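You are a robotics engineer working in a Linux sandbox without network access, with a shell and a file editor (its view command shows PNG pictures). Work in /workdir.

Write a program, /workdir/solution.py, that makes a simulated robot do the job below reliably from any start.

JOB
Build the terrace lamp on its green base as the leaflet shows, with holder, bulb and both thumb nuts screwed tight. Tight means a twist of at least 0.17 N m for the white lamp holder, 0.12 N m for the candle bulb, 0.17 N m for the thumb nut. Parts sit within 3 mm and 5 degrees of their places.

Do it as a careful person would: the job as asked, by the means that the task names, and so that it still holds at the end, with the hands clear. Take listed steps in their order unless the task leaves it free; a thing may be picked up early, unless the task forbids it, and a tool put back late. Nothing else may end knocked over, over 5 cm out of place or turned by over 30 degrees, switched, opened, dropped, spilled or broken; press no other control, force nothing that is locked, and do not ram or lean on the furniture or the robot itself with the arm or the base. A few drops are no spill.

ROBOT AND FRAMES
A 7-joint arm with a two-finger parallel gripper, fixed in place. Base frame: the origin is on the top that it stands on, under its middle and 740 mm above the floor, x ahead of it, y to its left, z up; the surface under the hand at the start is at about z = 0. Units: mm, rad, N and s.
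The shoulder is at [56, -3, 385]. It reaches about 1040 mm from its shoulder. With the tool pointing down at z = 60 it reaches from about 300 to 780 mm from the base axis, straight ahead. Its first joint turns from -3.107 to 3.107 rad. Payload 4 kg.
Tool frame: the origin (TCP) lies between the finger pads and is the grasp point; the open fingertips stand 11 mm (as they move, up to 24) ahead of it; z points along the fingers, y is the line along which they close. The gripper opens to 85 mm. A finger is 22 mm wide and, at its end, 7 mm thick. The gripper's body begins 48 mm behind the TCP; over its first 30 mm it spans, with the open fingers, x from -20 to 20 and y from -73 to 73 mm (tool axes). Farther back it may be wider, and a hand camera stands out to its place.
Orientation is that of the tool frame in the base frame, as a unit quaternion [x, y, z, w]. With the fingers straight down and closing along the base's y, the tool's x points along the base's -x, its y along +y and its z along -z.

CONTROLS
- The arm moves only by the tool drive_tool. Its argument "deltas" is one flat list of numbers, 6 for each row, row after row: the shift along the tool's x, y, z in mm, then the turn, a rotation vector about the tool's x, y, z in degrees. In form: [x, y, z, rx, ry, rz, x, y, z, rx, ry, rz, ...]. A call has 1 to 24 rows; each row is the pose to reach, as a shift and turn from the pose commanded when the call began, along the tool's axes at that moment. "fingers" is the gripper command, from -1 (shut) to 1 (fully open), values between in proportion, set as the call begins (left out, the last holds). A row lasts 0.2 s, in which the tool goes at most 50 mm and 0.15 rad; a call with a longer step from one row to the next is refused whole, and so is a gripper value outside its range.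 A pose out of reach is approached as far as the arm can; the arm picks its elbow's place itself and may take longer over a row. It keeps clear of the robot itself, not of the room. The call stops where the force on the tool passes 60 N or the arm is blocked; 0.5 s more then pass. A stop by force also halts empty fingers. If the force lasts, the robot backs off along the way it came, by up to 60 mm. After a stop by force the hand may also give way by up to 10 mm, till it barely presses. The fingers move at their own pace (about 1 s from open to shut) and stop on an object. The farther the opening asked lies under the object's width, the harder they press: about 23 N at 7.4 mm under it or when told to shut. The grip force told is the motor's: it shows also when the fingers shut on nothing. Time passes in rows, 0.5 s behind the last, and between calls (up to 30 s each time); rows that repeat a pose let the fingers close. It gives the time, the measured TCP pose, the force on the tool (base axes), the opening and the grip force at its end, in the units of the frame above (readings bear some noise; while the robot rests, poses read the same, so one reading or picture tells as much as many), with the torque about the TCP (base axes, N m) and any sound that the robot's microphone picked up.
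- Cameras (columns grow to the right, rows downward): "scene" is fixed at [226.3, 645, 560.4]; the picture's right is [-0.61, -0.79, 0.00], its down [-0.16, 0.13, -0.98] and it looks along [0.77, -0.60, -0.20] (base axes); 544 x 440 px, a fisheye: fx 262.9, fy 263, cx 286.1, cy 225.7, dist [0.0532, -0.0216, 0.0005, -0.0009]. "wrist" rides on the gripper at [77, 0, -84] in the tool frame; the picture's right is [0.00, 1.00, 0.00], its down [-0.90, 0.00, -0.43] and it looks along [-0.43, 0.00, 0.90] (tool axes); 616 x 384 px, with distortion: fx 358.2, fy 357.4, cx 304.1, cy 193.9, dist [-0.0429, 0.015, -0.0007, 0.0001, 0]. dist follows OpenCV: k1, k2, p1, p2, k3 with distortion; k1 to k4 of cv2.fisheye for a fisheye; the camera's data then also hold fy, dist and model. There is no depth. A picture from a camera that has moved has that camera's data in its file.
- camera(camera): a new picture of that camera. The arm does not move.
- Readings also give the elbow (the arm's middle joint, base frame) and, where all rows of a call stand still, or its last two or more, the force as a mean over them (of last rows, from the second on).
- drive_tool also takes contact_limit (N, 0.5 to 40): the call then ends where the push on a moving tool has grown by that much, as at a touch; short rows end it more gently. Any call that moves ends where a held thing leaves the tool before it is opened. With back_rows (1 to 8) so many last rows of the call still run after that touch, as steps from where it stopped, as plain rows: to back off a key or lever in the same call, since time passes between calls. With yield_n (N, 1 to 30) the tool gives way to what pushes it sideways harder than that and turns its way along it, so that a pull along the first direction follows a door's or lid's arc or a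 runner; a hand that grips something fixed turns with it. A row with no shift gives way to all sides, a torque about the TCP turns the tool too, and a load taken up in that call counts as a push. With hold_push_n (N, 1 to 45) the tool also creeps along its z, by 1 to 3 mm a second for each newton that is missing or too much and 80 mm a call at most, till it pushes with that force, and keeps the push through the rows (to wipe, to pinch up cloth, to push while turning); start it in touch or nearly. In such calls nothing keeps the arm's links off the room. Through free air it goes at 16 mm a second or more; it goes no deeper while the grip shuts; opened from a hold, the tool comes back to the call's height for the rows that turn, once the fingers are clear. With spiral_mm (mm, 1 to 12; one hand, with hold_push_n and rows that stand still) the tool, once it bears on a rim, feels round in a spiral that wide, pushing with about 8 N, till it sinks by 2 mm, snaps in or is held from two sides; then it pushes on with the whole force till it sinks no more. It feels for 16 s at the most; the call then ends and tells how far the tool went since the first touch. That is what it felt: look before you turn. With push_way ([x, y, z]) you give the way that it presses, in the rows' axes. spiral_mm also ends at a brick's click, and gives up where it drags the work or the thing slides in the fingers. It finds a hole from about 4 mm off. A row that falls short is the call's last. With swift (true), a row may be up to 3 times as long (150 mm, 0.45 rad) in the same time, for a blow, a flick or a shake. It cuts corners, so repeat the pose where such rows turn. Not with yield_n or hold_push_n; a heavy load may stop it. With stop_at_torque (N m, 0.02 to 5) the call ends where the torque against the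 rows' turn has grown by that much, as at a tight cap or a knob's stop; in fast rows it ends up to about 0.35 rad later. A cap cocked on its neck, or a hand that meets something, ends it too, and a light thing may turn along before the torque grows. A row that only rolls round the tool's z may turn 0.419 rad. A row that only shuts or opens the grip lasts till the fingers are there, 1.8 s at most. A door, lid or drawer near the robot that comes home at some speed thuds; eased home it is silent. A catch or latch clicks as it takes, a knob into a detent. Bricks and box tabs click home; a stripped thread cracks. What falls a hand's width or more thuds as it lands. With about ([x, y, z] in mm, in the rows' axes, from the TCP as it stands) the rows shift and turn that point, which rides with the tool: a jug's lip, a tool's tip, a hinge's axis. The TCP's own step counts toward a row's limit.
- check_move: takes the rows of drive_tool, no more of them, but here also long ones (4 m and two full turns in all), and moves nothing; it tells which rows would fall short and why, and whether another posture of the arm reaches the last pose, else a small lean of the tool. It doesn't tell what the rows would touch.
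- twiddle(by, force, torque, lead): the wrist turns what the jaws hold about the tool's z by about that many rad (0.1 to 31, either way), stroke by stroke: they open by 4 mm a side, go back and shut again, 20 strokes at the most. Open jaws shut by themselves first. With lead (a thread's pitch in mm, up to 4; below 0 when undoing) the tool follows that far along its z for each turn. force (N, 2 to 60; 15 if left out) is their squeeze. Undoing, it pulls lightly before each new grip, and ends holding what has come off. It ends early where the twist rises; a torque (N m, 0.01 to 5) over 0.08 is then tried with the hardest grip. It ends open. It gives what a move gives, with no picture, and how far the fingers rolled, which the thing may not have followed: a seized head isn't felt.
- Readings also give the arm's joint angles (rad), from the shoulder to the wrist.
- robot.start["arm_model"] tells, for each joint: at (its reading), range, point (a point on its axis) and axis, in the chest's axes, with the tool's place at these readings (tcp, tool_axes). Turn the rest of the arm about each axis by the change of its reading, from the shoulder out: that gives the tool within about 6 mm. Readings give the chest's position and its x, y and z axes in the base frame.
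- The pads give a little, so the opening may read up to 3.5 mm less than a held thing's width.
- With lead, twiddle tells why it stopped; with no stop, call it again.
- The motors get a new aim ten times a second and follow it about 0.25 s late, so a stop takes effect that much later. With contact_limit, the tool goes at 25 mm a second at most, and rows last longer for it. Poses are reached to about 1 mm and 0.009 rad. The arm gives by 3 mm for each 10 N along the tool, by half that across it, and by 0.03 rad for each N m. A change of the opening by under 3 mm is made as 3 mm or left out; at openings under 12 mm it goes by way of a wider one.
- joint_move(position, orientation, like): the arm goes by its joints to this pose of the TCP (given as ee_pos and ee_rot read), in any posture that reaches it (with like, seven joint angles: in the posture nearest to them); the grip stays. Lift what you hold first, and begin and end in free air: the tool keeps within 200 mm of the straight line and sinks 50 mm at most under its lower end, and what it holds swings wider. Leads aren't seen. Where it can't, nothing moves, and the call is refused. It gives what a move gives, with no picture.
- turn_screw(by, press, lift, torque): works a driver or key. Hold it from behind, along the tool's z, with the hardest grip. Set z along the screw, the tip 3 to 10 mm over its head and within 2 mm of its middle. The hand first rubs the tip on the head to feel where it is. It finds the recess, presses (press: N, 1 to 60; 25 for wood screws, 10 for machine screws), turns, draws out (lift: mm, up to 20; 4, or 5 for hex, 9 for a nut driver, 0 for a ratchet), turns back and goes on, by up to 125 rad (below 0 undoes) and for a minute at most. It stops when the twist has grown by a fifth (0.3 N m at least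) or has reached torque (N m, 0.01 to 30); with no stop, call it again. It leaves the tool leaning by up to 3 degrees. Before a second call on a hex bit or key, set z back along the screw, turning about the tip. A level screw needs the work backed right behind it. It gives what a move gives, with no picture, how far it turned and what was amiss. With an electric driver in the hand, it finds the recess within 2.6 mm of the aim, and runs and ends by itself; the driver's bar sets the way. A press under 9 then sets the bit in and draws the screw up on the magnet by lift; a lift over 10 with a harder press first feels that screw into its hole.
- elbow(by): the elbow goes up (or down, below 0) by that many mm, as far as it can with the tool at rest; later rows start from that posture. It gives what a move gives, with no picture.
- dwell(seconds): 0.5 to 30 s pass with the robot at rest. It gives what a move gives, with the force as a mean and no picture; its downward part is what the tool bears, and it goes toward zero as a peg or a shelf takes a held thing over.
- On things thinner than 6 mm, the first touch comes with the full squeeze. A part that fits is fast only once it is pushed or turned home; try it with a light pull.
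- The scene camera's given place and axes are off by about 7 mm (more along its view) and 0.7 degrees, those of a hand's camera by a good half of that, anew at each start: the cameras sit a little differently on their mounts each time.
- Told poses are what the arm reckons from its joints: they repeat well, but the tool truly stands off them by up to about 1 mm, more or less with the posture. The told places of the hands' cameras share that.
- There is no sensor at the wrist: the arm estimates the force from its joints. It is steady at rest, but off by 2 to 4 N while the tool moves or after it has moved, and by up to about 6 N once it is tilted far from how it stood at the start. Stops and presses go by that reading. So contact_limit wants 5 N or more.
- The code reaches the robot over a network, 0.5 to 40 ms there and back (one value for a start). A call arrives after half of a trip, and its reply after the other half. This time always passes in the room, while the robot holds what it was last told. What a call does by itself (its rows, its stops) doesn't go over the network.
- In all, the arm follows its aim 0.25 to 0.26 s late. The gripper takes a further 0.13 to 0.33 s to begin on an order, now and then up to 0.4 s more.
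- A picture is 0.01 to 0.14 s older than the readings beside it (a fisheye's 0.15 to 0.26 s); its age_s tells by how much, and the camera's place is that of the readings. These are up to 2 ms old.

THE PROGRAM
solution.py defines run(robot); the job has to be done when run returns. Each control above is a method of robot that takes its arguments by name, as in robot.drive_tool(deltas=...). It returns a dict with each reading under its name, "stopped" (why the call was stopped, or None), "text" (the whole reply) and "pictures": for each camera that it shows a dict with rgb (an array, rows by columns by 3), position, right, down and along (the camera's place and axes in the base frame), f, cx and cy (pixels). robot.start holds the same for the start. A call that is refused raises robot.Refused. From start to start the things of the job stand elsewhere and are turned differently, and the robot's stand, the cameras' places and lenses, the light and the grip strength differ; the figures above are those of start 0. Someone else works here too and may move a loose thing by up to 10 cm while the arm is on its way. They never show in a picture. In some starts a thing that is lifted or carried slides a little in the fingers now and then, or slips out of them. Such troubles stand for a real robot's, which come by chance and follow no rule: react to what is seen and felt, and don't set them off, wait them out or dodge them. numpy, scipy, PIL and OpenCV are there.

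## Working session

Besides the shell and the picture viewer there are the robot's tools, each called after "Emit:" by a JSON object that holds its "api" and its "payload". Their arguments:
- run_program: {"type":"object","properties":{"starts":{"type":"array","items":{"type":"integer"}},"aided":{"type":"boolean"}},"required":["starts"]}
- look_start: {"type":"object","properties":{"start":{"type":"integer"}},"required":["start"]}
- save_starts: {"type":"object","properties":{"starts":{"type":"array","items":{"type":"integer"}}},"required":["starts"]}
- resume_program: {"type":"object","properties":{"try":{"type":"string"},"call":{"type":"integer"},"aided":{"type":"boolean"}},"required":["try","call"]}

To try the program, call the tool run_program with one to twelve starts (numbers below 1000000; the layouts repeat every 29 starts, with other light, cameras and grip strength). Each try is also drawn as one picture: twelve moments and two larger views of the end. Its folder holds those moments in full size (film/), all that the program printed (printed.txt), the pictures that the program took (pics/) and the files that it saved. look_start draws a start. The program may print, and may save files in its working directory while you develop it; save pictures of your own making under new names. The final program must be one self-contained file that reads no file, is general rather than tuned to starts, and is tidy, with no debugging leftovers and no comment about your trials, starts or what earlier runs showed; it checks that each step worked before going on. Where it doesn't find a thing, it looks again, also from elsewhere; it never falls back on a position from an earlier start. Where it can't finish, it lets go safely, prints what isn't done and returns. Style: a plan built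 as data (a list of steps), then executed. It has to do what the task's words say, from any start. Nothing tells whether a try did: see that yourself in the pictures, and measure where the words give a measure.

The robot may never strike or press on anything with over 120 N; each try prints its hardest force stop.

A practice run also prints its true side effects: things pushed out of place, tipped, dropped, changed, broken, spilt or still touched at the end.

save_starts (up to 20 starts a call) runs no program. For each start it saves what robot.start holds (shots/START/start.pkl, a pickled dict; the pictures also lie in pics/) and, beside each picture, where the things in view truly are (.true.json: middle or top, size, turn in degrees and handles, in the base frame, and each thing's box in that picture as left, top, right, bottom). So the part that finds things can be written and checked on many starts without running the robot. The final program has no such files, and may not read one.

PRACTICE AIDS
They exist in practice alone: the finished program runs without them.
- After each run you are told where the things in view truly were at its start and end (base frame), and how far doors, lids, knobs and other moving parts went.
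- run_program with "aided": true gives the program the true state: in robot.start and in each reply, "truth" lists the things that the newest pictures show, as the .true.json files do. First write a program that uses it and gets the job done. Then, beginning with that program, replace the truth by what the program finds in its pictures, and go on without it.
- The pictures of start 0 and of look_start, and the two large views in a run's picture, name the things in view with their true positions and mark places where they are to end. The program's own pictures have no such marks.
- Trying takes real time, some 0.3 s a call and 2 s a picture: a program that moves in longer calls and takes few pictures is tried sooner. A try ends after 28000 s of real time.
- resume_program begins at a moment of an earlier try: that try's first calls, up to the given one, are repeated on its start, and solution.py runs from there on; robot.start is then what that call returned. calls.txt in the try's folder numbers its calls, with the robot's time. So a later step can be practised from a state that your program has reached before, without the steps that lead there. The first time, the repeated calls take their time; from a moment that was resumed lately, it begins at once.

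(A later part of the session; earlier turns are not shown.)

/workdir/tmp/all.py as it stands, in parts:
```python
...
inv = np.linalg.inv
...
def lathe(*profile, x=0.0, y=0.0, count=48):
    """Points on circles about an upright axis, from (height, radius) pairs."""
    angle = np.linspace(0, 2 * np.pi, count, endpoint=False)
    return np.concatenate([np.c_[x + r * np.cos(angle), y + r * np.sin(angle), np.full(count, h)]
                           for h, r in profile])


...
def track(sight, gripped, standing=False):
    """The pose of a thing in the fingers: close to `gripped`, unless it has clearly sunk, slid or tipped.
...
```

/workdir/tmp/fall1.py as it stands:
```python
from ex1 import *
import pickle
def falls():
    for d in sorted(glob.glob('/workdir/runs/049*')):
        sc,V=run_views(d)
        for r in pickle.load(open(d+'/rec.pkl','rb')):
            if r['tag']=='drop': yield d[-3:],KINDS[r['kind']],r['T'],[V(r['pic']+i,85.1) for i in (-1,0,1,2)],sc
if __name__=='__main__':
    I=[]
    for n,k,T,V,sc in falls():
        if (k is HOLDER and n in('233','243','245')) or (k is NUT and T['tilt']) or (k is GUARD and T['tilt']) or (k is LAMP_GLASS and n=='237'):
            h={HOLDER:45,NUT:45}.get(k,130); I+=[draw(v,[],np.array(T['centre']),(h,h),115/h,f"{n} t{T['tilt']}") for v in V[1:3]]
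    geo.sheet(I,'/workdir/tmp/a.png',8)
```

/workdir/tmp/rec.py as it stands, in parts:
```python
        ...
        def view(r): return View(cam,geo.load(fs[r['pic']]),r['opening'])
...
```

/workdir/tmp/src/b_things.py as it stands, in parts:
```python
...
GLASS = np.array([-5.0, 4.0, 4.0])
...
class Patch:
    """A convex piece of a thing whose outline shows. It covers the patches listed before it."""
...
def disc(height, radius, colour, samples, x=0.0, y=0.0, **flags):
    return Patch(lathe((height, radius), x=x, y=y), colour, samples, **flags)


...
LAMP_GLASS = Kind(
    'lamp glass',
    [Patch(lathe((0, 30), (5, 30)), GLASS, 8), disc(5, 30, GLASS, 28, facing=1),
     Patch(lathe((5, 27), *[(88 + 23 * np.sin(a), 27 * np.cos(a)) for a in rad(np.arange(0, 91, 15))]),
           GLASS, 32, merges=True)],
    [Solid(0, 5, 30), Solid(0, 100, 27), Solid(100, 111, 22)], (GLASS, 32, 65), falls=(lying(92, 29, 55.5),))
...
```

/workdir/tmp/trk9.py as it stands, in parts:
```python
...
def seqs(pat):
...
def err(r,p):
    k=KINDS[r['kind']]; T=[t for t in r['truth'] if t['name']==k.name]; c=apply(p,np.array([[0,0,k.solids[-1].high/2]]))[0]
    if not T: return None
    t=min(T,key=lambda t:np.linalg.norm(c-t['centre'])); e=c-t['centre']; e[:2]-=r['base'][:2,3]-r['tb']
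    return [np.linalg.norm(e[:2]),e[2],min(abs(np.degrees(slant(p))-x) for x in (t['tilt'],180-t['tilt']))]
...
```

```bash
cd /workdir; cat tmp/src/g_job.py
```

```text
# ---------------------------------------------------------------- doing the job

@dataclass(frozen=True)
class Thread:
    pitch: float
    turns: float        # from resting on the thread to being home
    torque: float       # to tighten with, a margin over what is asked
    grip: Grip


@dataclass(frozen=True, eq=False)
class Part:
    """A part of the lamp and its way onto the base. Heights are those of its foot."""
    kind: Kind
    grips: tuple
    looks: tuple        # where the hand stops to look on the way down
    release: float      # where it is let go
    seat: float         # where it ends
    thread: Thread = None
    x: float = 0.0
    leeway: float = 2.0         # if it stops higher than that over `release`, it has caught on something
    other_grips: tuple = ()     # for moving it to a free spot, where it can't be taken for mounting


@dataclass
class Load:
    thing: Thing
    grip: Grip
    gripped: np.ndarray     # the thing's pose in the tool frame when the fingers shut
    pose: np.ndarray        # the same, as last seen


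TRIES = 8
RELAYS = 4
EMPTY = 2.0         # the opening under which the shut fingers hold nothing
SETTLING = 8.0      # seconds for a fallen thing to stop rolling
MISSES = [(0, 0), (0, 0), (-1.5, 0), (1.5, 0), (0, 1.5), (0, -1.5), (-3, 0), (3, 0)]    # along and across the view


def expect_no(stop):
    if stop:
        raise Trouble(stop)


class Builder:
    """The actions that the plan is made of."""

    def __init__(self, robot):
        self.arm, self.scene = Arm(robot), Scene()
        self.kinematics = self.arm.kinematics
        self.planner = Planner(self.kinematics, self.scene)
        self.base = None
        self.surveyed_base = None   # the base's pose, from all views of the survey
        self.front = None           # the same, with its y toward the leaflet
        self.load = None
        self.engaged = None         # the grip in use while the empty fingers are close to something
        self.mounted = {}           # the thing for each part that is on the base

    # moving about

    def load_points(self):
        return apply(self.load.pose, self.load.thing.kind.hull) if self.load else NO_POINTS

    def move(self, goal, **options):
        expect_no(self.arm.drive(goal, **options))

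    def rise(self):
        self.move(self.planner.hover(self.arm.pose, self.load_points()))

    def travel(self, goal):
        arm, carried = self.arm, [self.load.thing] if self.load else []
        for joints in self.planner.route(arm.pose, arm.joints, goal, arm.opening, carried, self.load_points()):
            expect_no(arm.swing(joints))

    def overview(self, azimuth, lean):
        """A view of the table from high up, or None if the hand has no room there."""
        joints = np.array([np.clip(azimuth, rad(-125), rad(70)), 0.12, 0, 1.65, 0, np.pi - 1.77 - lean, 0])
        if self.planner.spare(joints, self.arm.opening).min() < 0:
            return None
        self.travel(self.kinematics.forward(joints)[0])
        return self.arm.look()

    def overviews(self, sides, lean):
        """Views from high up, turned by `sides` from the base's direction."""
        azimuth = bearing(self.base.pose[:3, 3] - self.kinematics.shoulder)
        return filter(None, (self.overview(azimuth + side, rad(lean)) for side in rad(sides)))

    def aiming_at(self, point, distance, lean=0.0):
        """The tool's poses all round a point from which the camera looks at it."""
        hand = SPINS @ pointing(0, lean)
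        return shift(*point) @ hand @ inv(moved_to(np.eye(4), (CAMERA @ shift(z=distance))[:3, 3]))

    def views_of(self, point, distance):
        """Views of a point from one side after the other."""
        tools = np.concatenate([self.aiming_at(point, distance, rad(lean)) for lean in (0, 25, -20, 50, 70)])
        costs = self.planner.cost(tools[:, None], self.arm.opening) + np.repeat([0, 0.3, 0.3, 2, 3], len(SPINS))
        while np.isfinite(costs.min()):
            tool = tools[costs.argmin()]
            self.travel(tool)
            yield self.arm.look()
            costs[tools[:, :3, X] @ tool[:3, X] > 0.4] = np.inf

    # finding the things

    def survey(self):
        del self.scene.things[1:]
        views = [self.find_base(), *self.overviews([30, 0, -30], 12), *self.close_views()]
        self.calibrate(views)
        self.find_leaflet(views)
        views += self.overviews([-30, 0, 30], 33)
        for kind in (GUARD, BLOCK, BATTEN, GASKET, HOLDER, NUT, NUT, BULB, LAMP_GLASS):
            thing = Thing(kind, self.front @ shift(y=-120), loose=kind not in (BLOCK, BATTEN), lost=True)
            if self.scene.find(thing, views, WORKSPACE) or thing.loose:
                self.scene.things.append(thing)

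    def find_base(self):
        home = bearing(self.kinematics.wrist_of(self.arm.pose))
        self.move(self.planner.hover(self.arm.pose, level=390))
        self.base = self.scene.add(BASE, np.eye(4), lost=True)
        for side in rad([0, 35, -35, 70, -70, 105, -105]):
            view = self.overview(home + side, rad(12))
            if view and self.scene.find(self.base, [view], 900):
                return view
        raise Trouble('the green base is nowhere to be seen')

    def close_views(self):
        """Views of the base from four sides."""
        tools = self.aiming_at(self.base.pose[:3, 3], 300)
        joints, reached = self.kinematics.inverse(tools)
        for roll in rad([135, 45, -45, -135]):
            self.travel(tools[np.where(reached, np.abs(joints[:, 6] - roll), np.inf).argmin()])
            yield self.arm.look()

    def calibrate(self, views):
        bases = [Sight(view, BASE.patches, view.open_to_view()) for view in views]
        bases = [sight for sight in bases if sight.share(self.base.pose) > 0.4]
        fingers = [Sight(view, finger_patches(view.opening), view.open_to_view(fingers=False)) for view in views]
        self.base.pose = self.surveyed_base = calibrate(self.arm.camera, bases, fingers, self.base.pose)
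        if score(bases, self.base.pose, grain=1.5)[0] < MATCH:
            raise Trouble('the views of the green base do not agree')

    def find_leaflet(self, views):
        """The leaflet stands along one of the base's long sides, and the wall behind it."""
        sights = [Sight(view, LEAFLET.patches, view.open_to_view()) for view in views]
        guesses = [self.base.pose @ turn(Z, side) @ shift(x, 180) for side in (0, np.pi) for x in (-150, 0, 150)]
        found = [search(sights, guess, 100, rad(np.arange(-12, 13, 3)), 10) for guess in guesses]
        best = int(np.argmax([value for _, value in found]))
        leaflet = self.scene.add(LEAFLET, fit(sights, found[best][0], [10, 10, 1, 1e-4, 1e-4, 0.05], (10, 6, 4, 3)))
        if score(sights, leaflet.pose)[0] < 0.4:
            raise Trouble('the leaflet is nowhere to be seen')
        back = apply(inv(guesses[best]) @ leaflet.pose, box_points((-210, 210), (195, 195), (0, 0)))[:, Y].max()
        self.scene.add(WALL, guesses[best] @ shift(y=back))
        self.front = moved_to(guesses[best], self.base.pose[:3, 3])

    def seek(self, thing):
        """Looks for a thing round where it last was, then all over the table."""
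        self.arm.grip(FULL_OPENING)
        for view in chain(self.views_of(thing.middle * (1, 1, 0), 450),
                          self.overviews([45, 15, -15, -45], 5), self.overviews([-45, -15, 15, 45], 28)):
            self.scene.refresh(view, WORKSPACE)
            if not thing.lost:
                return
        raise Trouble(f'the {thing.kind.name} is nowhere to be seen')

    def examine(self, thing):
        """Tells from close by how a thing lies, if it can lie in more than one way."""
        if thing.upset or len(thing.rests) > 1:
            views = list(islice(self.views_of(thing.middle, 260), 3 if thing.upset else 2))
            if not views:
                raise Trouble(f'the {thing.kind.name} is out of reach')
            thing.lost = True
            self.scene.find(thing, views, 150)
            if thing.upset:
                self.scene.find_askew(thing, views)

    def locate(self, thing):
        """Makes sure of a thing's pose, and of where the others are."""
        if not thing.lost:
            self.examine(thing)
        if thing.lost:
            self.seek(thing)
            self.examine(thing)
        if thing.lost:
            raise Trouble(f'it is not clear how the {thing.kind.name} lies')
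        for other in self.scene.things:
            if other.lost:
                self.seek(other)

    def watch(self):
        """Looks at the loose things; gives those that were seen, unless one has been moved."""
        before = {thing: thing.middle for thing in self.scene.shown()}
        seen = self.scene.refresh(self.arm.look())
        for thing, middle in before.items():
            if thing.lost or np.linalg.norm(thing.middle - middle) > 8:
                raise Trouble(f'the {thing.kind.name} is not where it was')
        return seen

    def follow_base(self, view):
        """Takes the base's place from this view, so that the arm's errors in this posture cancel."""
        sight = self.scene.sight(view, self.base)
        pose = fit([sight], self.surveyed_base, [1, 1, 0.01, 1e-4, 1e-4, 0.004], (4, 3, 2, 2))
        for thing in self.mounted.values():
            thing.pose = pose @ inv(self.base.pose) @ thing.pose
        self.base.pose = pose

    # taking a part

    def place(self, part, height):
        return self.base.pose @ shift(x=part.x, z=height)

    def under(self, part):
        """The things on a part's own axis, which its grips are made to pass."""
        return [thing for other, thing in self.mounted.items() if other.x == part.x]

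    def spots(self):
        """Places on the table in front of the base."""
        return apply(self.front, box_points((-210, 210), (-130, -220), (0, 0), spacing=35))

    def reach(self, thing, hold, grip):
        """Brings the open fingers round a thing, looking twice on the way."""
        ready = hold @ shift(z=-grip.standoff)
        self.travel(self.planner.hover(thing.pose @ ready))
        self.arm.grip(grip.opening)
        seen = self.watch()
        self.move(thing.pose @ ready)
        if not thing.loose:
            self.follow_base(self.arm.look())
        elif thing not in seen | self.watch():
            thing.lost = True
            raise Trouble(f'the {thing.kind.name} is hidden from here')
        self.engaged = grip
        self.move(thing.pose @ hold @ shift(z=-25))
        self.move(thing.pose @ hold, step=3, contact_limit=10)

    def leave(self):
        """Opens the fingers and draws them back."""
        grip, self.engaged = self.engaged, None
        self.arm.grip(grip.opening)
        self.move(self.arm.pose @ shift(z=-grip.standoff), step=12)

    def shut(self, thing, grip):
        self.arm.grip(0)
        if not max(grip.width - 4.5, EMPTY) < self.arm.opening < grip.width + 3:
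            raise Trouble(f'the fingers missed the {thing.kind.name}')

    def lift(self, thing, grip, hold):
        self.reach(thing, hold, grip)
        self.shut(thing, grip)
        x, _, z = (inv(self.arm.pose) @ thing.pose)[:3, 3]
        gripped = moved_to(inv(hold), (x, inv(hold)[Y, 3], z))
        self.load, self.engaged, thing.loose = Load(thing, grip, gripped, gripped), None, False
        self.check_load(standing=True)
        self.load.gripped = self.load.pose
        self.move(shift(z=20) @ self.arm.pose, step=7)
        self.rise()

    def take(self, part, thing):
        """Takes a thing so that it can be mounted, by way of a free spot if need be."""
        for _ in range(RELAYS):
            self.locate(thing)
            place, under = self.place(part, part.release), self.under(part)
            grasp = self.planner.grasp_for(thing, part.grips, place, under)
            if grasp:
                return self.lift(thing, *grasp)
            stop, grasp = self.planner.relay_for(thing, part, self.spots(), place, under)
            self.lift(thing, *grasp)
            self.lay_down([stop])
        raise Trouble(f'the {thing.kind.name} does not come to lie where it can be taken')

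    def check_load(self, standing=False):
        """Sees how the part sits in the fingers and where the base is."""
        view, load = self.arm.look(), self.load
        if self.arm.opening < EMPTY:
            raise Trouble(f'the {load.thing.kind.name} has slipped out')
        load.thing.pose = view.tool @ load.pose
        load.thing.pose = track(self.scene.sight(view, load.thing, any_colour=True), view.tool @ load.gripped, standing)
        load.pose = inv(view.tool) @ load.thing.pose
        self.follow_base(view)

    # setting it down

    def carry_over(self, places, under=(), height=0.0):
        """Carries the load to above the best of the places, and gives that place."""
        load = self.load
        tools = places @ inv(load.pose)
        costs = self.planner.visit_cost(tools, load.grip, [load.thing, *under])
        if np.isinf(costs.min()):
            raise Trouble(f'the hand has no room to set the {load.thing.kind.name} down')
        self.travel(self.planner.hover(self.kinematics.raised(tools[costs.argmin()], height), self.load_points()))
        self.check_load()
        return places[costs.argmin()]

    def let_go(self):
        load, self.load = self.load, None
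        load.thing.pose, load.thing.loose, self.engaged = self.arm.pose @ load.pose, True, load.grip
        self.leave()

    def lay_down(self, places):
        """Puts the load on the table."""
        thing = self.load.thing
        place = self.carry_over(np.concatenate([place @ turns_alike(thing.kind) for place in places]))
        self.move(shift(z=15) @ place @ inv(self.load.pose), step=8, contact_limit=8)
        self.arm.drive(shift(z=-2) @ place @ inv(self.load.pose), step=0.8, contact_limit=5)
        self.let_go()
        thing.pose, thing.upset = place, True
        self.scene.refresh(self.arm.look())
        self.rise()

    def put_aside(self):
        thing = self.load.thing
        self.lay_down(self.planner.free_places(thing, self.spots(), thing.kind.rests[0]))

    def lower(self, part):
        """Brings the part in the hand down to where it is to be let go."""
        def tool_at(height, miss=(0, 0)):
            tool = self.place(part, height) @ spin @ inv(self.load.pose)
            return shift(*miss @ np.array([np.cross((0, 0, 1), tool[:3, Y]), tool[:3, Y]])) @ tool

        def descend(above, height, miss):
            """Goes down and tells whether the part got there; if it has caught on something, goes back up."""
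            last = height == part.release
            self.move(tool_at(above, miss))
            touched = (self.arm.drive(tool_at(height - 3, miss), step=0.8, contact_limit=6) if last else
                       self.arm.drive(tool_at(height, miss), step=8, contact_limit=8))
            self.check_load()
            if self.load.thing.pose[Z, 3] < height + part.leeway or not (last or touched):
                return True
            self.move(tool_at(above), step=4)
            self.check_load()
            return False

        place = self.place(part, part.release)
        spin = inv(place) @ self.carry_over(place @ turns_alike(part.kind), self.under(part),
                                            part.looks[0] - part.release)
        heights = (max(self.load.thing.pose[Z, 3], part.looks[0]), *part.looks, part.release)
        for above, height in zip(heights, heights[1:]):
            if not any(descend(above, height, miss) for miss in MISSES):
                raise Trouble(f'the {part.kind.name} does not go down to its place')

    def sits(self, part, height):
        """Whether the part is seen at that height, from where the hand is or else from other sides."""
        thing = self.mounted[part]
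        thing.pose = self.place(part, height)

        def views():
            yield self.arm.look()
            self.rise()
            yield from self.views_of(thing.middle, 260)

        for view in views():
            self.follow_base(view)
            sight = self.scene.sight(view, thing, any_colour=part.kind in (BULB, LAMP_GLASS))
            pose = fit([sight], thing.pose, [0.7, 0.7, 4, 0.02, 0.02, 1e-4], (6, 4, 3, 2, 2))
            if sharpness([sight], pose) > SHARP and apart(pose, thing.pose) < 2.5 and slant(pose) < rad(4):
                self.rise()
                return True
        return False

    def accept(self, part, thing):
        """Counts the thing as mounted if it is seen in its place."""
        self.mounted[part], thing.loose, thing.lost = thing, False, False
        if not (self.sits(part, part.release if part.thread else part.seat)
                or part.kind is GASKET and self.hangs(thing) and self.centre(part)):
            del self.mounted[part]
            thing.loose = thing.upset = True
        return part in self.mounted

    def mount(self, part):
        if self.load:
            self.put_aside()
        thing = min((thing for thing in self.scene.things if thing.loose and thing.kind is part.kind),
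                    key=lambda thing: (not thing.upset, apart(thing.pose, self.place(part, part.release))))
        if thing.lost and self.accept(part, thing):     # it has fallen into its place
            return
        self.take(part, thing)
        self.lower(part)
        self.let_go()
        if not self.accept(part, thing):
            raise Trouble(f'the {part.kind.name} is not seen in its place')

    def hangs(self, thing):
        """Whether something red lies round the lamp at all."""
        view = next(self.views_of(thing.middle, 260), None) or self.arm.look()
        lamp = view.open_to_view([apply(thing.pose, lathe((0, 32), (35, 32)))], fingers=False) == 0
        red, green, _ = view.rgb[lamp].T
        return (red > 2 * green + 0.05).sum() > 150

    def centre(self, part):
        """Closes the fingers round a ring that hangs on the collar, from one side after the other, till it drops."""
        thing, grip = self.mounted[part], CENTRING_GRIP
        holds = (SPINS @ grip.holds()[0][:, None]).reshape(-1, 4, 4)
        costs = self.planner.entry_cost(thing.pose @ holds, grip, [thing])
        while np.isfinite(costs.min()):
            hold = holds[costs.argmin()]
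            self.reach(thing, hold, grip)
            self.arm.grip(grip.width)
            self.leave()
            if self.sits(part, part.seat):
                return True
            costs[np.abs(holds[:, :3, Y] @ hold[:3, Y]) > 0.8] = np.inf
        return False

    # screwing

    def screw_from_above(self, part):
        thing, thread = self.mounted[part], part.thread
        holds = SPINS @ thread.grip.holds()[0][0]
        self.reach(thing, holds[self.planner.visit_cost(thing.pose @ holds, thread.grip, [thing]).argmin()], thread.grip)
        for turns in (thread.turns + 1, 1):
            stop = self.arm.twiddle(2 * np.pi * turns, thread.pitch, thread.torque)
            if stop:
                break
        self.leave()
        if 'rose to the torque' not in (stop or ''):
            raise Trouble(stop or f'the {part.kind.name} does not get tight')
        if not self.sits(part, part.seat):
            raise Trouble(f'the {part.kind.name} is not seen to be home')

    def screw_from_the_side(self, part):
        """Turns a nut in strokes of the leaning hand, until the shut fingers are forced over its corners."""
        def stroke(pieces):
            self.shut(thing, grip)
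            widths = [self.arm.opening]
            for _ in range(pieces):
                expect_no(self.arm.revolve(thing.pose[:3, 3], -arc / pieces))
                widths.append(self.arm.opening)
            self.arm.grip(grip.opening)
            expect_no(self.arm.revolve(thing.pose[:3, 3], arc))
            self.move(thing.pose @ hold)
            return (widths - np.minimum.accumulate(widths)).max()

        thing, grip = self.mounted[part], part.thread.grip
        thing.pose = self.place(part, part.seat)
        hold, arc = self.planner.stroke_for(thing, grip)
        self.reach(thing, hold, grip)
        for _ in range(int(2 * np.pi * part.thread.turns / arc)):
            stroke(1)
        tight = any(stroke(round(arc / NOTCH)) > 0.9 for _ in range(int(4 * np.pi / arc)))
        self.leave()
        if not tight:
            raise Trouble(f'the {part.kind.name} does not get tight')
        if not self.sits(part, part.seat):
            raise Trouble(f'the {part.kind.name} is not seen to be home')

    def stand_back(self):
        self.rise()
        next(self.overviews([0, 30, -30], 12), None)

    # when something goes wrong

    def look_after_fall(self):
        """Notes that the load is gone, and looks for it under the hand."""
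        load, self.load = self.load, None
        load.thing.pose = self.arm.pose @ load.pose
        load.thing.loose = load.thing.lost = load.thing.upset = True
        self.rise()
        self.arm.grip(FULL_OPENING)
        self.arm.wait(SETTLING)
        for view in islice(self.views_of(load.thing.middle * (1, 1, 0), 450), 1):
            self.scene.refresh(view, WORKSPACE)

    def recover(self):
        """Gets the hand clear."""
        self.arm.wait()
        if self.load and self.arm.opening < EMPTY:
            self.look_after_fall()
        if self.engaged:
            self.leave()
        self.rise()

    def attempt(self, action, *parts):
        """Does an action, trying again after a trouble; gives the last trouble if it never worked."""
        trouble = None
        for _ in range(TRIES):
            try:
                if trouble:
                    self.recover()
                return action(self, *parts)
            except Trouble as new_trouble:
                trouble = new_trouble
        return trouble

    def give_up(self):
        """Puts down what the hand holds and gets it clear."""
        self.recover()
        if self.load:
            self.put_aside()
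```

```bash
cd /workdir; cat tmp/src/h_plan.py; cat tmp/z_dev.py; cat tmp/z_drop.py; cat tmp/trk13.py; diff -r tmp/src tmp/src_bak4
```

```text
# ---------------------------------------------------------------- the plan

# Leans of -35 degrees and less serve for a part on its side, those about 135 for one that is upside down.
ACROSS = (-100, 100, -85, 85, -115, 115, -130, 130)
UPSIDE_DOWN = (135, -135, 145, -145, 125, -125)
HOLDER_GRIP = Grip(24, 8, 11, 29, 44, 55, (0, 15, -15, 30, -30, 45, -45, -52))
NUT_GRIP = Grip(9, 4.8, 4.8, 24, 33, 55, (25, 20, 35, -20, -25, -35, 15, -15, 45, 52))
CENTRING_GRIP = Grip(5, 4, 4, 56, 78, 55, (48, 42, 55))

THE_HOLDER = Part(
    HOLDER, (HOLDER_GRIP,), (80, 54), 41, 36.5, Thread(1.5, 3, 0.22, HOLDER_GRIP),
    other_grips=(Grip(16, 7, 11, 29, 44, 55, ACROSS + UPSIDE_DOWN),))
THE_BULB = Part(
    BULB, (Grip(47, 8, 11, 34.5, 46, 65, (-45, -55, -65, -35, -75, 65, 75)),), (100, 73), 58, 50,
    Thread(2.8, 3, 0.16, Grip(46, 15, 11, 34.5, 50, 65, (0,))), leeway=3,
    other_grips=(Grip(47, 8, 11, 34.5, 44, 55, ACROSS), Grip(56, 8, 11, 33.5, 42, 55, ACROSS),
                 Grip(6, 4, 11, 13.5, 22, 55, ACROSS)))
THE_GASKET = Part(
    GASKET, (Grip(3.2, 3.2, 3.2, 5.6, 14, 55, (40, 50, 30, 58, 20), (26, -26)),), (140,), 125, 36)
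THE_GLASS = Part(
    LAMP_GLASS, (Grip(66, 16, 11, 54.4, 72, 85, (0, 15, -15, 30, -30, 45, -45, -55)),), (160, 140, 60), 41, 41,
    leeway=4, other_grips=(Grip(55, 12, 11, 54.4, 72, 70, ACROSS),))
THE_GUARD = Part(
    GUARD, (Grip(122, 6, 6, 23.7, 40, 55, (0, 15, -15, 30, -30, 45, -45, -60, -70)),), (160, 100, 64), 46, 46,
    leeway=7, other_grips=(Grip(123, 4, 11, 23.7, 34, 55, (-80, -90, 80, 90)),))
FIRST_NUT, SECOND_NUT = (
    Part(NUT, (NUT_GRIP, Grip(10, 4, 11, 24, 33, 55, (-35, -30, -40))), (85, 64), 56.5, 50,
         Thread(1.0, 6.5, 0.22, NUT_GRIP), x,
         other_grips=(Grip(9, 5, 11, 24, 33, 55, ACROSS), Grip(4.5, 4, 11, 24, 33, 55, UPSIDE_DOWN)))
    for x in STUDS)

PLAN = [
    ('find the base and the parts', Builder.survey),
    ('set the holder on the base', Builder.mount, THE_HOLDER),
    ('screw the holder tight', Builder.screw_from_above, THE_HOLDER),
    ('set the bulb in the holder', Builder.mount, THE_BULB),
    ('screw the bulb tight', Builder.screw_from_above, THE_BULB),
    ('lay the gasket round the collar', Builder.mount, THE_GASKET),
    ('stand the glass on the gasket', Builder.mount, THE_GLASS),
    ('put the guard over the glass and the studs', Builder.mount, THE_GUARD),
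    ('set the first thumb nut on its stud', Builder.mount, FIRST_NUT),
    ('screw the first thumb nut tight', Builder.screw_from_the_side, FIRST_NUT),
    ('set the second thumb nut on its stud', Builder.mount, SECOND_NUT),
    ('screw the second thumb nut tight', Builder.screw_from_the_side, SECOND_NUT),
    ('take the hand away', Builder.stand_back),
]


def run(robot):
    builder = Builder(robot)
    for number, (text, action, *parts) in enumerate(PLAN):
        trouble = builder.attempt(action, *parts)
        if trouble:
            builder.attempt(Builder.give_up)
            print(f'Could not {text}: {trouble}.')
            print('Not done:', '; '.join(step[0] for step in PLAN[number:]))
            return
    print('The lamp is built.')


# ---- development hooks
import pickle, time, traceback
np.set_printoptions(precision=1, suppress=True, linewidth=200)
LOG = open('log.txt', 'w'); REC = []
def log(*a): print(*a, file=LOG, flush=True)
def vec(p): return to_vector(p) * [1, 1, 1, 57.3, 57.3, 57.3]
def hook(cls, name, after=None, before=None):
    f = getattr(cls, name)
    def g(self, *a, **k):
        if before: before(self, *a, **k)
        r = f(self, *a, **k)
        if after: after(self, r, *a, **k)
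        return r
    setattr(cls, name, g)
class Spy:
    def __init__(s, r): s.r = r; s.n = 0; s.start = r.start; s.Refused = r.Refused; s.last = r.start; s.truth = []; s.pic = 0
    def __getattr__(s, name):
        def g(**k):
            try: o = getattr(s.r, name)(**k)
            except s.r.Refused as e: log('   REFUSED', name, e); raise
            s.n += 1
            if s.n > 2600: raise SystemError('call budget')
            if name == 'camera': s.truth = o.get('truth', []); s.pic += 1
            else: s.last = o
            if o.get('stopped') or o.get('sound') or 'out of reach' in o['text']:
                log(f'   [{s.n}] {name} stop:', (o.get('stopped') or '')[:70], o.get('sound') or '', 'REACH' * ('out of reach' in o['text']), o.get('force'), o.get('fingers rolled', ''))
            return o
        return g
def tr(b, thing):
    T = [t for t in b.arm.robot.truth if t['name'] == thing.kind.name]
    c = apply(thing.pose, np.array([[0, 0, thing.kind.solids[-1].high / 2]]))[0]
    if not T: return ''
    t = min(T, key=lambda t: np.linalg.norm(c - t['centre']))
    return f"err {c - t['centre']} tilt {t['tilt']}"
def things(b): return [(x.kind.name, x.pose) for x in b.scene.things if not x.lost]
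def before_check(b, **k): b.was = b.load.pose
def after_check(b, r, **k):
    L = b.load; th = L.thing; tool = b.arm.pose
    log(f'   load p{b.arm.robot.pic} c{b.arm.robot.n} w{b.arm.opening}', vec(L.pose @ inv(L.gripped))[3:], (L.pose - L.gripped)[:3, 3], 'at', vec(inv(b.base.pose) @ th.pose)[:3], round(np.degrees(slant(th.pose)), 1), tr(b, th))
    REC.append(dict(tag='load', kind=th.kind.name, pic=b.arm.robot.pic, tool=tool, opening=b.arm.opening, pose=th.pose, nominal=tool @ L.gripped, base=b.base.pose, things=things(b), truth=b.arm.robot.truth))
hook(Builder, 'check_load', after_check, before_check)
def before_reach(b, thing, hold, grip):
    t = thing.pose @ hold; q = b.kinematics.inverse(t)[0]
    log('  reach', thing.kind.name, t[:3, 3], 'lean', round(np.degrees(np.arcsin(t[2, 0]))), 'q', q, f'c{b.arm.robot.n}')
hook(Builder, 'reach', lambda b, r, thing, *a: log('   reached', tr(b, thing)), before_reach)
_fit = fit
def fit(sights, guess, spread, *a, **k):
    p = _fit(sights, guess, spread, *a, **k)
    if spread[2] == 4:
        b = B[0]; v = sights[0].view
        log(f'   inspect p{b.arm.robot.pic}', vec(inv(guess) @ p)[:5], round(sharpness(sights, p), 2), round(sights[0].share(p), 2), [(t['centre'], t['tilt']) for t in b.arm.robot.truth if np.linalg.norm(t['centre'] - guess[:3, 3]) < 70 and KN[t['name']].patches is sights[0].patches])
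        REC.append(dict(tag='inspect', kind=[n for n in KN if KN[n].patches is sights[0].patches][0], pic=b.arm.robot.pic, tool=v.tool, opening=v.opening, pose=p, nominal=guess, base=b.base.pose, things=things(b), truth=b.arm.robot.truth))
    return p
KN = {k.name: k for k in (STAND, WALL, BASE, LEAFLET, BLOCK, BATTEN, HOLDER, BULB, GASKET, LAMP_GLASS, GUARD, NUT)}
B = []
hook(Builder, '__init__', lambda b, *a: B.append(b))
PN = {n: v for n, v in globals().items() if isinstance(v, Part)}
def save_state(b, text):
    if b.base is None or b.load: return
    c = b.arm.camera; T = b.scene.things
    pickle.dump(dict(text=text, things=[(t.kind.name, t.pose, t.loose, t.lost, t.upset) for t in T], camera=dict(vars(c)), kin=dict(vars(b.kinematics)), front=b.front, surveyed=b.surveyed_base,
                     mounted={n: T.index(b.mounted[p]) for n, p in PN.items() if p in b.mounted}), open(f'state_{b.arm.robot.n}.pkl', 'wb'))
def restore(S):
    def arm_init(a, robot):
        a.robot = robot; a.kinematics = Kinematics.__new__(Kinematics); vars(a.kinematics).update(S['kin'])
        if len(a.kinematics.limits) == 7: a.kinematics.limits = a.kinematics.limits.T + [[0.05], [-0.05]]
        a.camera = Camera.__new__(Camera); vars(a.camera).update(S['camera']); a.note(robot.dwell(seconds=0.5))
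    def after(b, *a):
        T = b.scene.things; T[:] = [Thing(KN[n], *r) for n, *r in S['things']]
        b.base, b.front, b.surveyed_base = T[1], S['front'], S['surveyed']; b.mounted = {PN[n]: T[i] for n, i in S['mounted'].items()}
        pickle.dump(dict(things=[(x.kind.name, x.pose) for x in T], told=b.arm.camera.told_mount, mount=b.arm.camera.mount), open('scene.pkl', 'wb'))
    Arm.__init__ = arm_init; hook(Builder, '__init__', after)
    del PLAN[:[t for t, *_ in PLAN].index(S['text'])]
def wrapstep(text, action):
    def g(b, *a):
        log(f'== {text} c{b.arm.robot.n} t{b.arm.robot.last["t"]} cpu{time.process_time():.0f}')
        save_state(b, text)
        try: action(b, *a)
        except Trouble as e: log('   TROUBLE', str(e)[:60], f'c{b.arm.robot.n} p{b.arm.robot.pic} w{b.arm.opening}', [f.name for f in traceback.extract_tb(e.__traceback__) if f.name != 'g'][-4:]); raise
        if action.__name__ == 'survey':
            pickle.dump(dict(things=[(x.kind.name, x.pose) for x in b.scene.things], told=b.arm.camera.told_mount, mount=b.arm.camera.mount), open('scene.pkl', 'wb'))
            log('   base', b.base.pose[:2, 3], [x.kind.name.split()[-1] + '?' * x.lost for x in b.scene.things if x.kind.blob])
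    return g
PLAN[:] = [(t, wrapstep(t, a), *p) for t, a, *p in PLAN]
_run = run
def run(robot):
    try: _run(Spy(robot))
    finally: pickle.dump(REC, open('rec.pkl', 'wb'))
hook(Builder, 'seek', lambda b, r, t: log('   found', t.kind.name, t.pose[:3, 3], tr(b, t), f'p{b.arm.robot.pic}'))
hook(Builder, 'examine', lambda b, r, t: len(t.rests) > 1 and log('   examined' + ' upset' * t.upset + ' LOST' * t.lost, t.kind.name, round(np.degrees(slant(t.pose))), tr(b, t), f'p{b.arm.robot.pic}'))
hook(Builder, 'lay_down', lambda b, r, p: log('   LAID', round(np.degrees(slant(p[0]))), f'c{b.arm.robot.n}'))
hook(Builder, 'centre', lambda b, r, t: log('   CENTRED', r))

# ---- deliberate drops (development only)
def forced(b, why):
    th = b.load.thing; b.arm.robot.drive_tool(deltas=[0] * 6, fingers=min(2 * (b.arm.opening + 12) / 85 - 1, 1)); b.arm.robot.drive_tool(deltas=[0] * 6, fingers=-1.0)
    log('   DROP', th.kind.name, why, 'from', vec(inv(b.base.pose) @ b.arm.pose @ b.load.pose)[:3], f'c{b.arm.robot.n}')
DROPS = {}
def plan_drops(b):
    rng = np.random.default_rng(int(b.base.pose[0, 3] * 1000) % 100000)
    for k in rng.choice(DROP_KINDS, NDROP, replace=False): DROPS[k] = rng.choice(DROP_WHEN)
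def before_rise(b):
    if b.load and DROPS.get(b.load.thing.kind.name) == 'rise':
        DROPS.pop(b.load.thing.kind.name); b.move(shift(z=60) @ b.arm.pose); forced(b, 'rise')
def before_load(b, standing=False):
    k = b.load.thing.kind.name; z = (b.arm.pose @ b.load.pose)[2, 3]
    if not standing and (DROPS.get(k) == 'above' or DROPS.get(k) == 'low' and z < 142): forced(b, DROPS.pop(k))
def before_travel(b, goal):
    if b.load and DROPS.get(b.load.thing.kind.name) == 'way':
        DROPS.pop(b.load.thing.kind.name); f = 0.35 + 0.3 * (goal[0, 3] % 1); b.move(moved_to(b.arm.pose, b.arm.pose[:3, 3] * (1 - f) + goal[:3, 3] * f)); forced(b, 'way')
hook(Builder, 'rise', before=before_rise); hook(Builder, 'check_load', before=before_load); hook(Builder, 'travel', before=before_travel)
hook(Builder, 'find_leaflet', lambda b, *a: plan_drops(b))
DROP_KINDS = [k.name for k in (HOLDER, BULB, GASKET, LAMP_GLASS, GUARD, NUT)]; NDROP = 3; DROP_WHEN = ['rise', 'rise', 'way', 'way', 'above', 'low']
import sys; sys.argv.insert(1,'[]')
exec(open('trk9.py').read().replace("for S in seqs(sys.argv[2:]):","for S in seqs(sys.argv[3:]):\n    if S[0]['kind'].split()[-1] not in sys.argv[2]: continue"))
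for S in D:
    r,s=S[0]; p=track(s,r['nominal'],True); g=inv(s.view.tool)@p; f=lambda e:'-' if e is None else '%.1f/%.1f'%tuple(e[:2])
    print(r['run'][1:3]+r['run'][9:],r['kind'].split()[-1],round(np.degrees(np.arcsin(r['tool'][2,0]))),f(err(r,p)),[f(err(r,track(s,s.view.tool@g))) for r,s in S[1:]])
diff -r tmp/src/b_things.py tmp/src_bak4/b_things.py
25c25
<     merges: bool = False    # no border shows between it and the patches before
---
>     merges: bool = False    # no border shows between it and the patch before
124c124
<     [Patch(lathe((0, 30), (5, 30)), GLASS, 8), disc(5, 30, GLASS, 28, facing=1),
---
>     [Patch(lathe((0, 30), (5, 30)), GLASS, 24),
diff -r tmp/src/c_see.py tmp/src_bak4/c_see.py
132c132
<             covers = borders[:i] if patch.merges else []
---
>             covers = [borders[i - 1]] if patch.merges else []
252,254d251
< SINKINGS = np.arange(3, 24, 2.5)
< 
< 
277c274
<     poses += [(0.015, fitted([0.4, 0.3, 1.2, 0.02, 0.02, 0.02], np.eye(6)[Z] * drop)) for drop in SINKINGS]
---
>     poses += [(0.015, fitted([0.4, 0.3, 1.2, 0.02, 0.02, 0.02], np.eye(6)[Z] * drop)) for drop in (3, 5.5, 8)]
diff -r tmp/src/g_job.py tmp/src_bak4/g_job.py
245c245
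<         if not max(grip.width - 4.5, EMPTY) < self.arm.opening < grip.width + 3:
---
>         if abs(self.arm.opening - grip.width) > 3:
321,333d320
<         def descend(above, height, miss):
<             """Goes down and tells whether the part got there; if it has caught on something, goes back up."""
<             last = height == part.release
<             self.move(tool_at(above, miss))
<             touched = (self.arm.drive(tool_at(height - 3, miss), step=0.8, contact_limit=6) if last else
<                        self.arm.drive(tool_at(height, miss), step=8, contact_limit=8))
<             self.check_load()
<             if self.load.thing.pose[Z, 3] < height + part.leeway or not (last or touched):
<                 return True
<             self.move(tool_at(above), step=4)
<             self.check_load()
<             return False
< 
337,340c324,335
<         heights = (max(self.load.thing.pose[Z, 3], part.looks[0]), *part.looks, part.release)
<         for above, height in zip(heights, heights[1:]):
<             if not any(descend(above, height, miss) for miss in MISSES):
<                 raise Trouble(f'the {part.kind.name} does not go down to its place')
---
>         for height in part.looks:
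>             self.move(tool_at(height), step=8, contact_limit=8)
>             self.check_load()
>         for miss in MISSES:
>             self.move(tool_at(part.looks[-1], miss))
>             self.arm.drive(tool_at(part.release - 3, miss), step=0.8, contact_limit=6)
>             self.check_load()
>             if self.load.thing.pose[Z, 3] < part.release + part.leeway:
>                 return
>             self.move(tool_at(part.looks[-1]), step=4)
>             self.check_load()
>         raise Trouble(f'the {part.kind.name} does not go down to its place')
diff -r tmp/src/h_plan.py tmp/src_bak4/h_plan.py
23c23
<     LAMP_GLASS, (Grip(66, 16, 11, 54.4, 72, 85, (0, 15, -15, 30, -30, 45, -45, -55)),), (160, 140, 60), 41, 41,
---
>     LAMP_GLASS, (Grip(66, 16, 11, 54.4, 72, 85, (20, 10, 30, 0, 45, -15, -30, -45, -55)),), (160, 140, 60), 41, 41,
```

```bash
cd /workdir/tmp; cat trk9.py; cat fall2.py; ls; ls ..; ls ../runs 2>/dev/null | tail -30
```

```text
from rec import *
import dev
np.set_printoptions(precision=1)
def seqs(pat):
    for d in sorted(sum([glob.glob('/workdir/runs/'+p+'*') for p in pat],[])):
        if not os.path.exists(d+'/rec.pkl') or not os.path.exists(d+'/scene.pkl'): continue
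        cur=[]; R=[r for r in records(d) if r['pic']<130]
        C=[t['centre'][:2] for r in R if r['tag']=='inspect' for t in r['truth'] if t['name'] in (HOLDER.name,BULB.name,LAMP_GLASS.name) and np.linalg.norm(t['centre'][:2]-r['base'][:2,3])<5]
        if not C: continue
        for r in R: r['tb']=np.mean(C,0)
        for r in R+[dict(tag='')]:
            if cur and (r['tag']!='load' or not np.allclose(inv(r['tool'])@r['nominal'],inv(cur[0]['tool'])@cur[0]['nominal'],atol=1e-3)):
                if len(cur)>2 and cur[0]['truth']: yield cur[:5]
                cur=[]
            if r['tag']=='load': cur.append(r)
def err(r,p):
    k=KINDS[r['kind']]; T=[t for t in r['truth'] if t['name']==k.name]; c=apply(p,np.array([[0,0,k.solids[-1].high/2]]))[0]
    if not T: return None
    t=min(T,key=lambda t:np.linalg.norm(c-t['centre'])); e=c-t['centre']; e[:2]-=r['base'][:2,3]-r['tb']
    return [np.linalg.norm(e[:2]),e[2],min(abs(np.degrees(slant(p))-x) for x in (t['tilt'],180-t['tilt']))]
D=[]
for S in seqs(sys.argv[2:]):
    out=[]
    for r in S:
        v=r.view(); sc,me=r.scene(); out.append((r,sc.sight(v,me,True)))
    D.append(out)
for tp in eval(sys.argv[1]):
    TP[:]=tp; E={}; bad=[]
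    for S in D:
        r,s=S[0]; g=inv(s.view.tool)@track(s,r['nominal'],True)
        for r,s in S[1:]:
            e,o=err(r,track(s,s.view.tool@g)),err(r,r['pose'])
            if e is None or e[2]>30 or r['run']=='048_start225' and r['kind']==BULB.name: continue
            E.setdefault(r['kind'].split()[-1],[]).append(e+o)
            if e[0]>2.2 or abs(e[1])>2.2 or e[2]>2.5: bad.append(f"{r['run'][1:3]}/{r['run'][9:]} {r['kind'].split()[-1]}{r['pic']} {np.array(e)}")
    print(tp)
    for k,e in E.items(): e=np.array(e); print('  ',k,len(e),'rms new',np.round(np.sqrt((e**2).mean(0)),2).tolist()[:3],'old',np.round(np.sqrt((e**2).mean(0)),2).tolist()[3:])
    print('  ',len(bad),bad[:24],flush=True)
from fall1 import *
ims=[]
for n,k,T,V,sc in falls():
    if len(sys.argv)>1 and k.name.split()[-1] not in sys.argv[1:]: continue
    c=np.array(T['centre']); keep=[t for t in sc.things if t.kind.blob is None or t.kind in (BASE,BLOCK,BATTEN,BULB)]
    sc2=Scene(); sc2.things=keep+([t for t in sc.things if t.kind is NUT][1:] if k is NUT else []); th=sc2.add(k,shift(c[0]+40,c[1]-30),loose=True,lost=True,upset=True); out=[]; t0=time.time()
    def err(): return 'LOST' if th.lost else f"{np.linalg.norm(apply(th.pose,np.array([[0,0,k.solids[-1].high/2]]))[0]-c):.1f}/{np.degrees(slant(th.pose)):.0f}"
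    sc2.find(th,V[:1],520); out.append(err())
    if th.lost: th.pose=shift(c[0]+10,c[1]-10)
    th.lost=True; sc2.find(th,V[1:],150); out.append(err()); S=[sc2.sight(v,th) for v in V[1:]]; out+=[round(float(x),2) for x in (score(S,th.pose)[0],sharpness(S,th.pose))]
    sc2.find_askew(th,V[1:]); out.append(err())
    print(n,k.name.split()[-1],T['tilt'],c[2],out,round(time.time()-t0),flush=True)
a.png
a1.png
a2.png
all.py
b.png
ba0.py
build.sh
bulb1.py
bulb2.py
bulb3.py
c.png
cal2.py
chk.py
dev.py
dev_jm.py
dev_survey.py
e1.py
e10.py
e11.py
e12.py
e13.py
e14.py
e2.py
e3.py
e4.py
e5.py
e6.py
e7.py
e8.py
e9.py
ed.py
ex1.py
ex2.py
fall1.py
fall2.py
fall3.py
g1.py
geo.py
he0.npy
lay.py
lib0.py
lib1.py
m1.py
m2.py
m3.py
m4.py
m5.py
mk.sh
mk033.py
mk033.txt
nut1.py
nut2.py
nut3.py
ov.py
ov_scene_0.png
ov_scene_18.png
ov_scene_27.png
ov_scene_9.png
ov_wrist_0.png
ov_wrist_18.png
ov_wrist_27.png
ov_wrist_9.png
p1.out
plan.py
plan2.py
rec.py
resume.sh
show.py
sit1.py
slides.py
src
src_bak1
src_bak2
src_bak3
src_bak4
sum.py
surv.out
surv.py
t1.py
t10.py
t11.py
t12.py
t13.py
t14.py
t2.py
t3.py
t4.py
t5.py
t6.py
t7.py
t8.py
t9.py
trk.py
trk10.py
trk11.py
trk11_048_start20.pkl
trk11_050.pkl
trk12.py
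trk13.py
trk2.py
trk3.py
trk4.py
trk9.py
why.py
z_dev.py
z_drop.py
z_exp.py
z_state.py
z_survey.py
log.txt
pics
runs
shots
solution.py
start0
tmp
048_start209
048_start210
048_start220
048_start221
048_start225
048_start228
048_start229
048_start231
049_start233
049_start236
049_start237
049_start240
049_start243
049_start245
050_start209
050_start210
050_start220
050_start221
050_start225
050_start231
051_start210
051_start220
051_start221
051_start225
051_start290
051_start291
051_start292
051_start293
051_start294
051_start295
```

```bash
cd /workdir/tmp; grep -A3 "^LAMP_GLASS" src_bak3/b_things.py; cat > trk14.py <<'E'
import sys; sys.argv=['x','[]']+sys.argv[1:]
exec(open('trk9.py').read().replace("for S in seqs(sys.argv[2:]):","for S in seqs(sys.argv[3:]):\n    if S[0]['kind'].split()[-1] not in 'glass': continue"))
body=LAMP_GLASS.patches[-1]
V={'disc5':[disc(5,30,GLASS,24),body],'disc3':[disc(3,30,GLASS,24),body],'lathe':[Patch(lathe((0,30),(5,30)),GLASS,24),body],
   'lathe25':[Patch(lathe((2,30),(5,30)),GLASS,24),body],'disc0':[disc(0.5,30,GLASS,24),body]}
for name in sys.argv[2].split(','):
    LAMP_GLASS.patches[:]=V[name]; E=[]; E0=[]; bad=[]
    for S in D:
        r,s=S[0]; p=track(s,r['nominal'],True); g=inv(s.view.tool)@p
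        e=err(r,p)
        if e: E0.append(e)
        for r,s in S[1:]:
            e=err(r,track(s,s.view.tool@g))
            if e and e[2]<30:
                E.append(e)
                if abs(e[1])>2.2 or e[0]>2: bad.append(f"{r['run'][1:3]+r['run'][9:]}p{r['pic']} {e[0]:.1f}/{e[1]:.1f}")
    E,E0=np.array(E),np.array(E0)
    print(name,len(E),'standing',E0.mean(0).round(2).tolist(),'rms',np.sqrt((E**2).mean(0)).round(2).tolist(),'mean z',E[:,1].mean().round(2),bad,flush=True)
E
export OMP_NUM_THREADS=1; (python trk14.py disc5,disc3,disc0 051 050 048_start2[02] > o1.txt 2>&1 &) ; python trk14.py lathe,lathe25 051 050 048_start2[02] > o2.txt 2>&1; sleep 45; cat o1.txt o2.txt
```

```text
LAMP_GLASS = Kind(
    'lamp glass',
    [Patch(lathe((0, 30), (5, 30)), GLASS, 24),
     Patch(lathe((5, 27), *[(88 + 23 * np.sin(a), 27 * np.cos(a)) for a in rad(np.arange(0, 91, 15))]),
disc5 76 standing [1.17, 0.63, 0.28] rms [1.27, 3.12, 0.64] mean z -1.62 ['48209p49 0.2/-3.4', '48209p50 0.2/-3.4', '50221p79 2.4/-8.9', '50221p80 2.2/-8.9', '50221p81 2.0/-8.4', '50221p82 2.1/-8.7', '50225p48 0.7/-4.1', '50225p49 0.8/-3.4', '50231p56 0.7/-4.0', '50231p57 0.8/-4.3', '50231p58 1.0/-4.5', '50231p59 0.6/-3.8', '51210p67 1.7/-8.1', '51221p57 1.9/-8.0', '51221p58 1.9/-8.8', '51221p60 1.5/-8.2', '51225p50 2.1/-0.7', '51292p59 0.7/-3.7', '51293p51 2.3/0.0']
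disc3 76 standing [0.96, 0.63, 0.3] rms [1.01, 1.68, 0.55] mean z -0.92 ['50221p79 1.0/-3.9', '50221p80 0.8/-3.9', '50221p81 0.6/-3.4', '50221p82 0.8/-3.8', '50231p56 1.5/-3.9', '50231p57 1.6/-4.2', '50231p58 1.3/-4.4', '50231p59 1.4/-3.6', '51210p66 0.6/-3.5', '51210p67 0.5/-3.2', '51221p57 0.6/-3.0', '51221p58 0.5/-3.9', '51221p59 0.8/-4.0', '51221p60 0.2/-3.3', '51293p51 2.2/0.1']
disc0 76 standing [0.99, 0.63, 0.23] rms [1.01, 1.81, 0.5] mean z -0.76 ['50221p79 1.9/-3.7', '50221p80 1.8/-3.8', '50221p81 1.5/-3.3', '50221p82 1.7/-3.4', '50231p56 2.4/-3.8', '50231p57 2.5/-4.1', '50231p58 2.0/-4.3', '50231p59 2.4/-3.5', '51210p64 0.8/-3.0', '51210p66 1.0/-3.2', '51210p67 1.3/-2.9', '51220p64 0.9/6.2', '51220p66 1.1/3.0', '51221p57 1.5/-2.9', '51221p58 1.5/-3.8', '51221p59 1.8/-3.8', '51221p60 1.1/-3.1']
lathe 76 standing [0.99, 0.63, 0.26] rms [1.01, 1.54, 0.46] mean z -0.79 ['50221p79 2.1/-3.7', '50221p80 2.0/-3.6', '50221p81 1.7/-3.2', '50221p82 1.9/-3.4', '50231p56 2.6/-3.8', '50231p57 2.7/-4.1', '50231p58 2.2/-4.2', '50231p59 2.6/-3.5', '51210p64 1.0/-2.9', '51210p65 1.0/-2.7', '51210p66 1.1/-3.1', '51221p57 1.7/-2.8', '51221p58 1.7/-3.6', '51221p60 1.3/-3.1']
lathe25 76 standing [0.98, 0.63, 0.26] rms [0.96, 1.62, 0.51] mean z -0.86 ['50221p79 1.3/-3.8', '50221p80 1.2/-3.8', '50221p81 0.9/-3.3', '50221p82 1.1/-3.6', '50231p56 1.8/-3.8', '50231p57 1.9/-4.2', '50231p58 1.5/-4.3', '50231p59 1.8/-3.5', '51210p66 0.6/-3.3', '51210p67 0.7/-3.1', '51221p57 0.9/-2.9', '51221p58 0.9/-3.8', '51221p59 1.2/-3.8', '51221p60 0.5/-3.2', '51293p51 2.0/0.1']
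```

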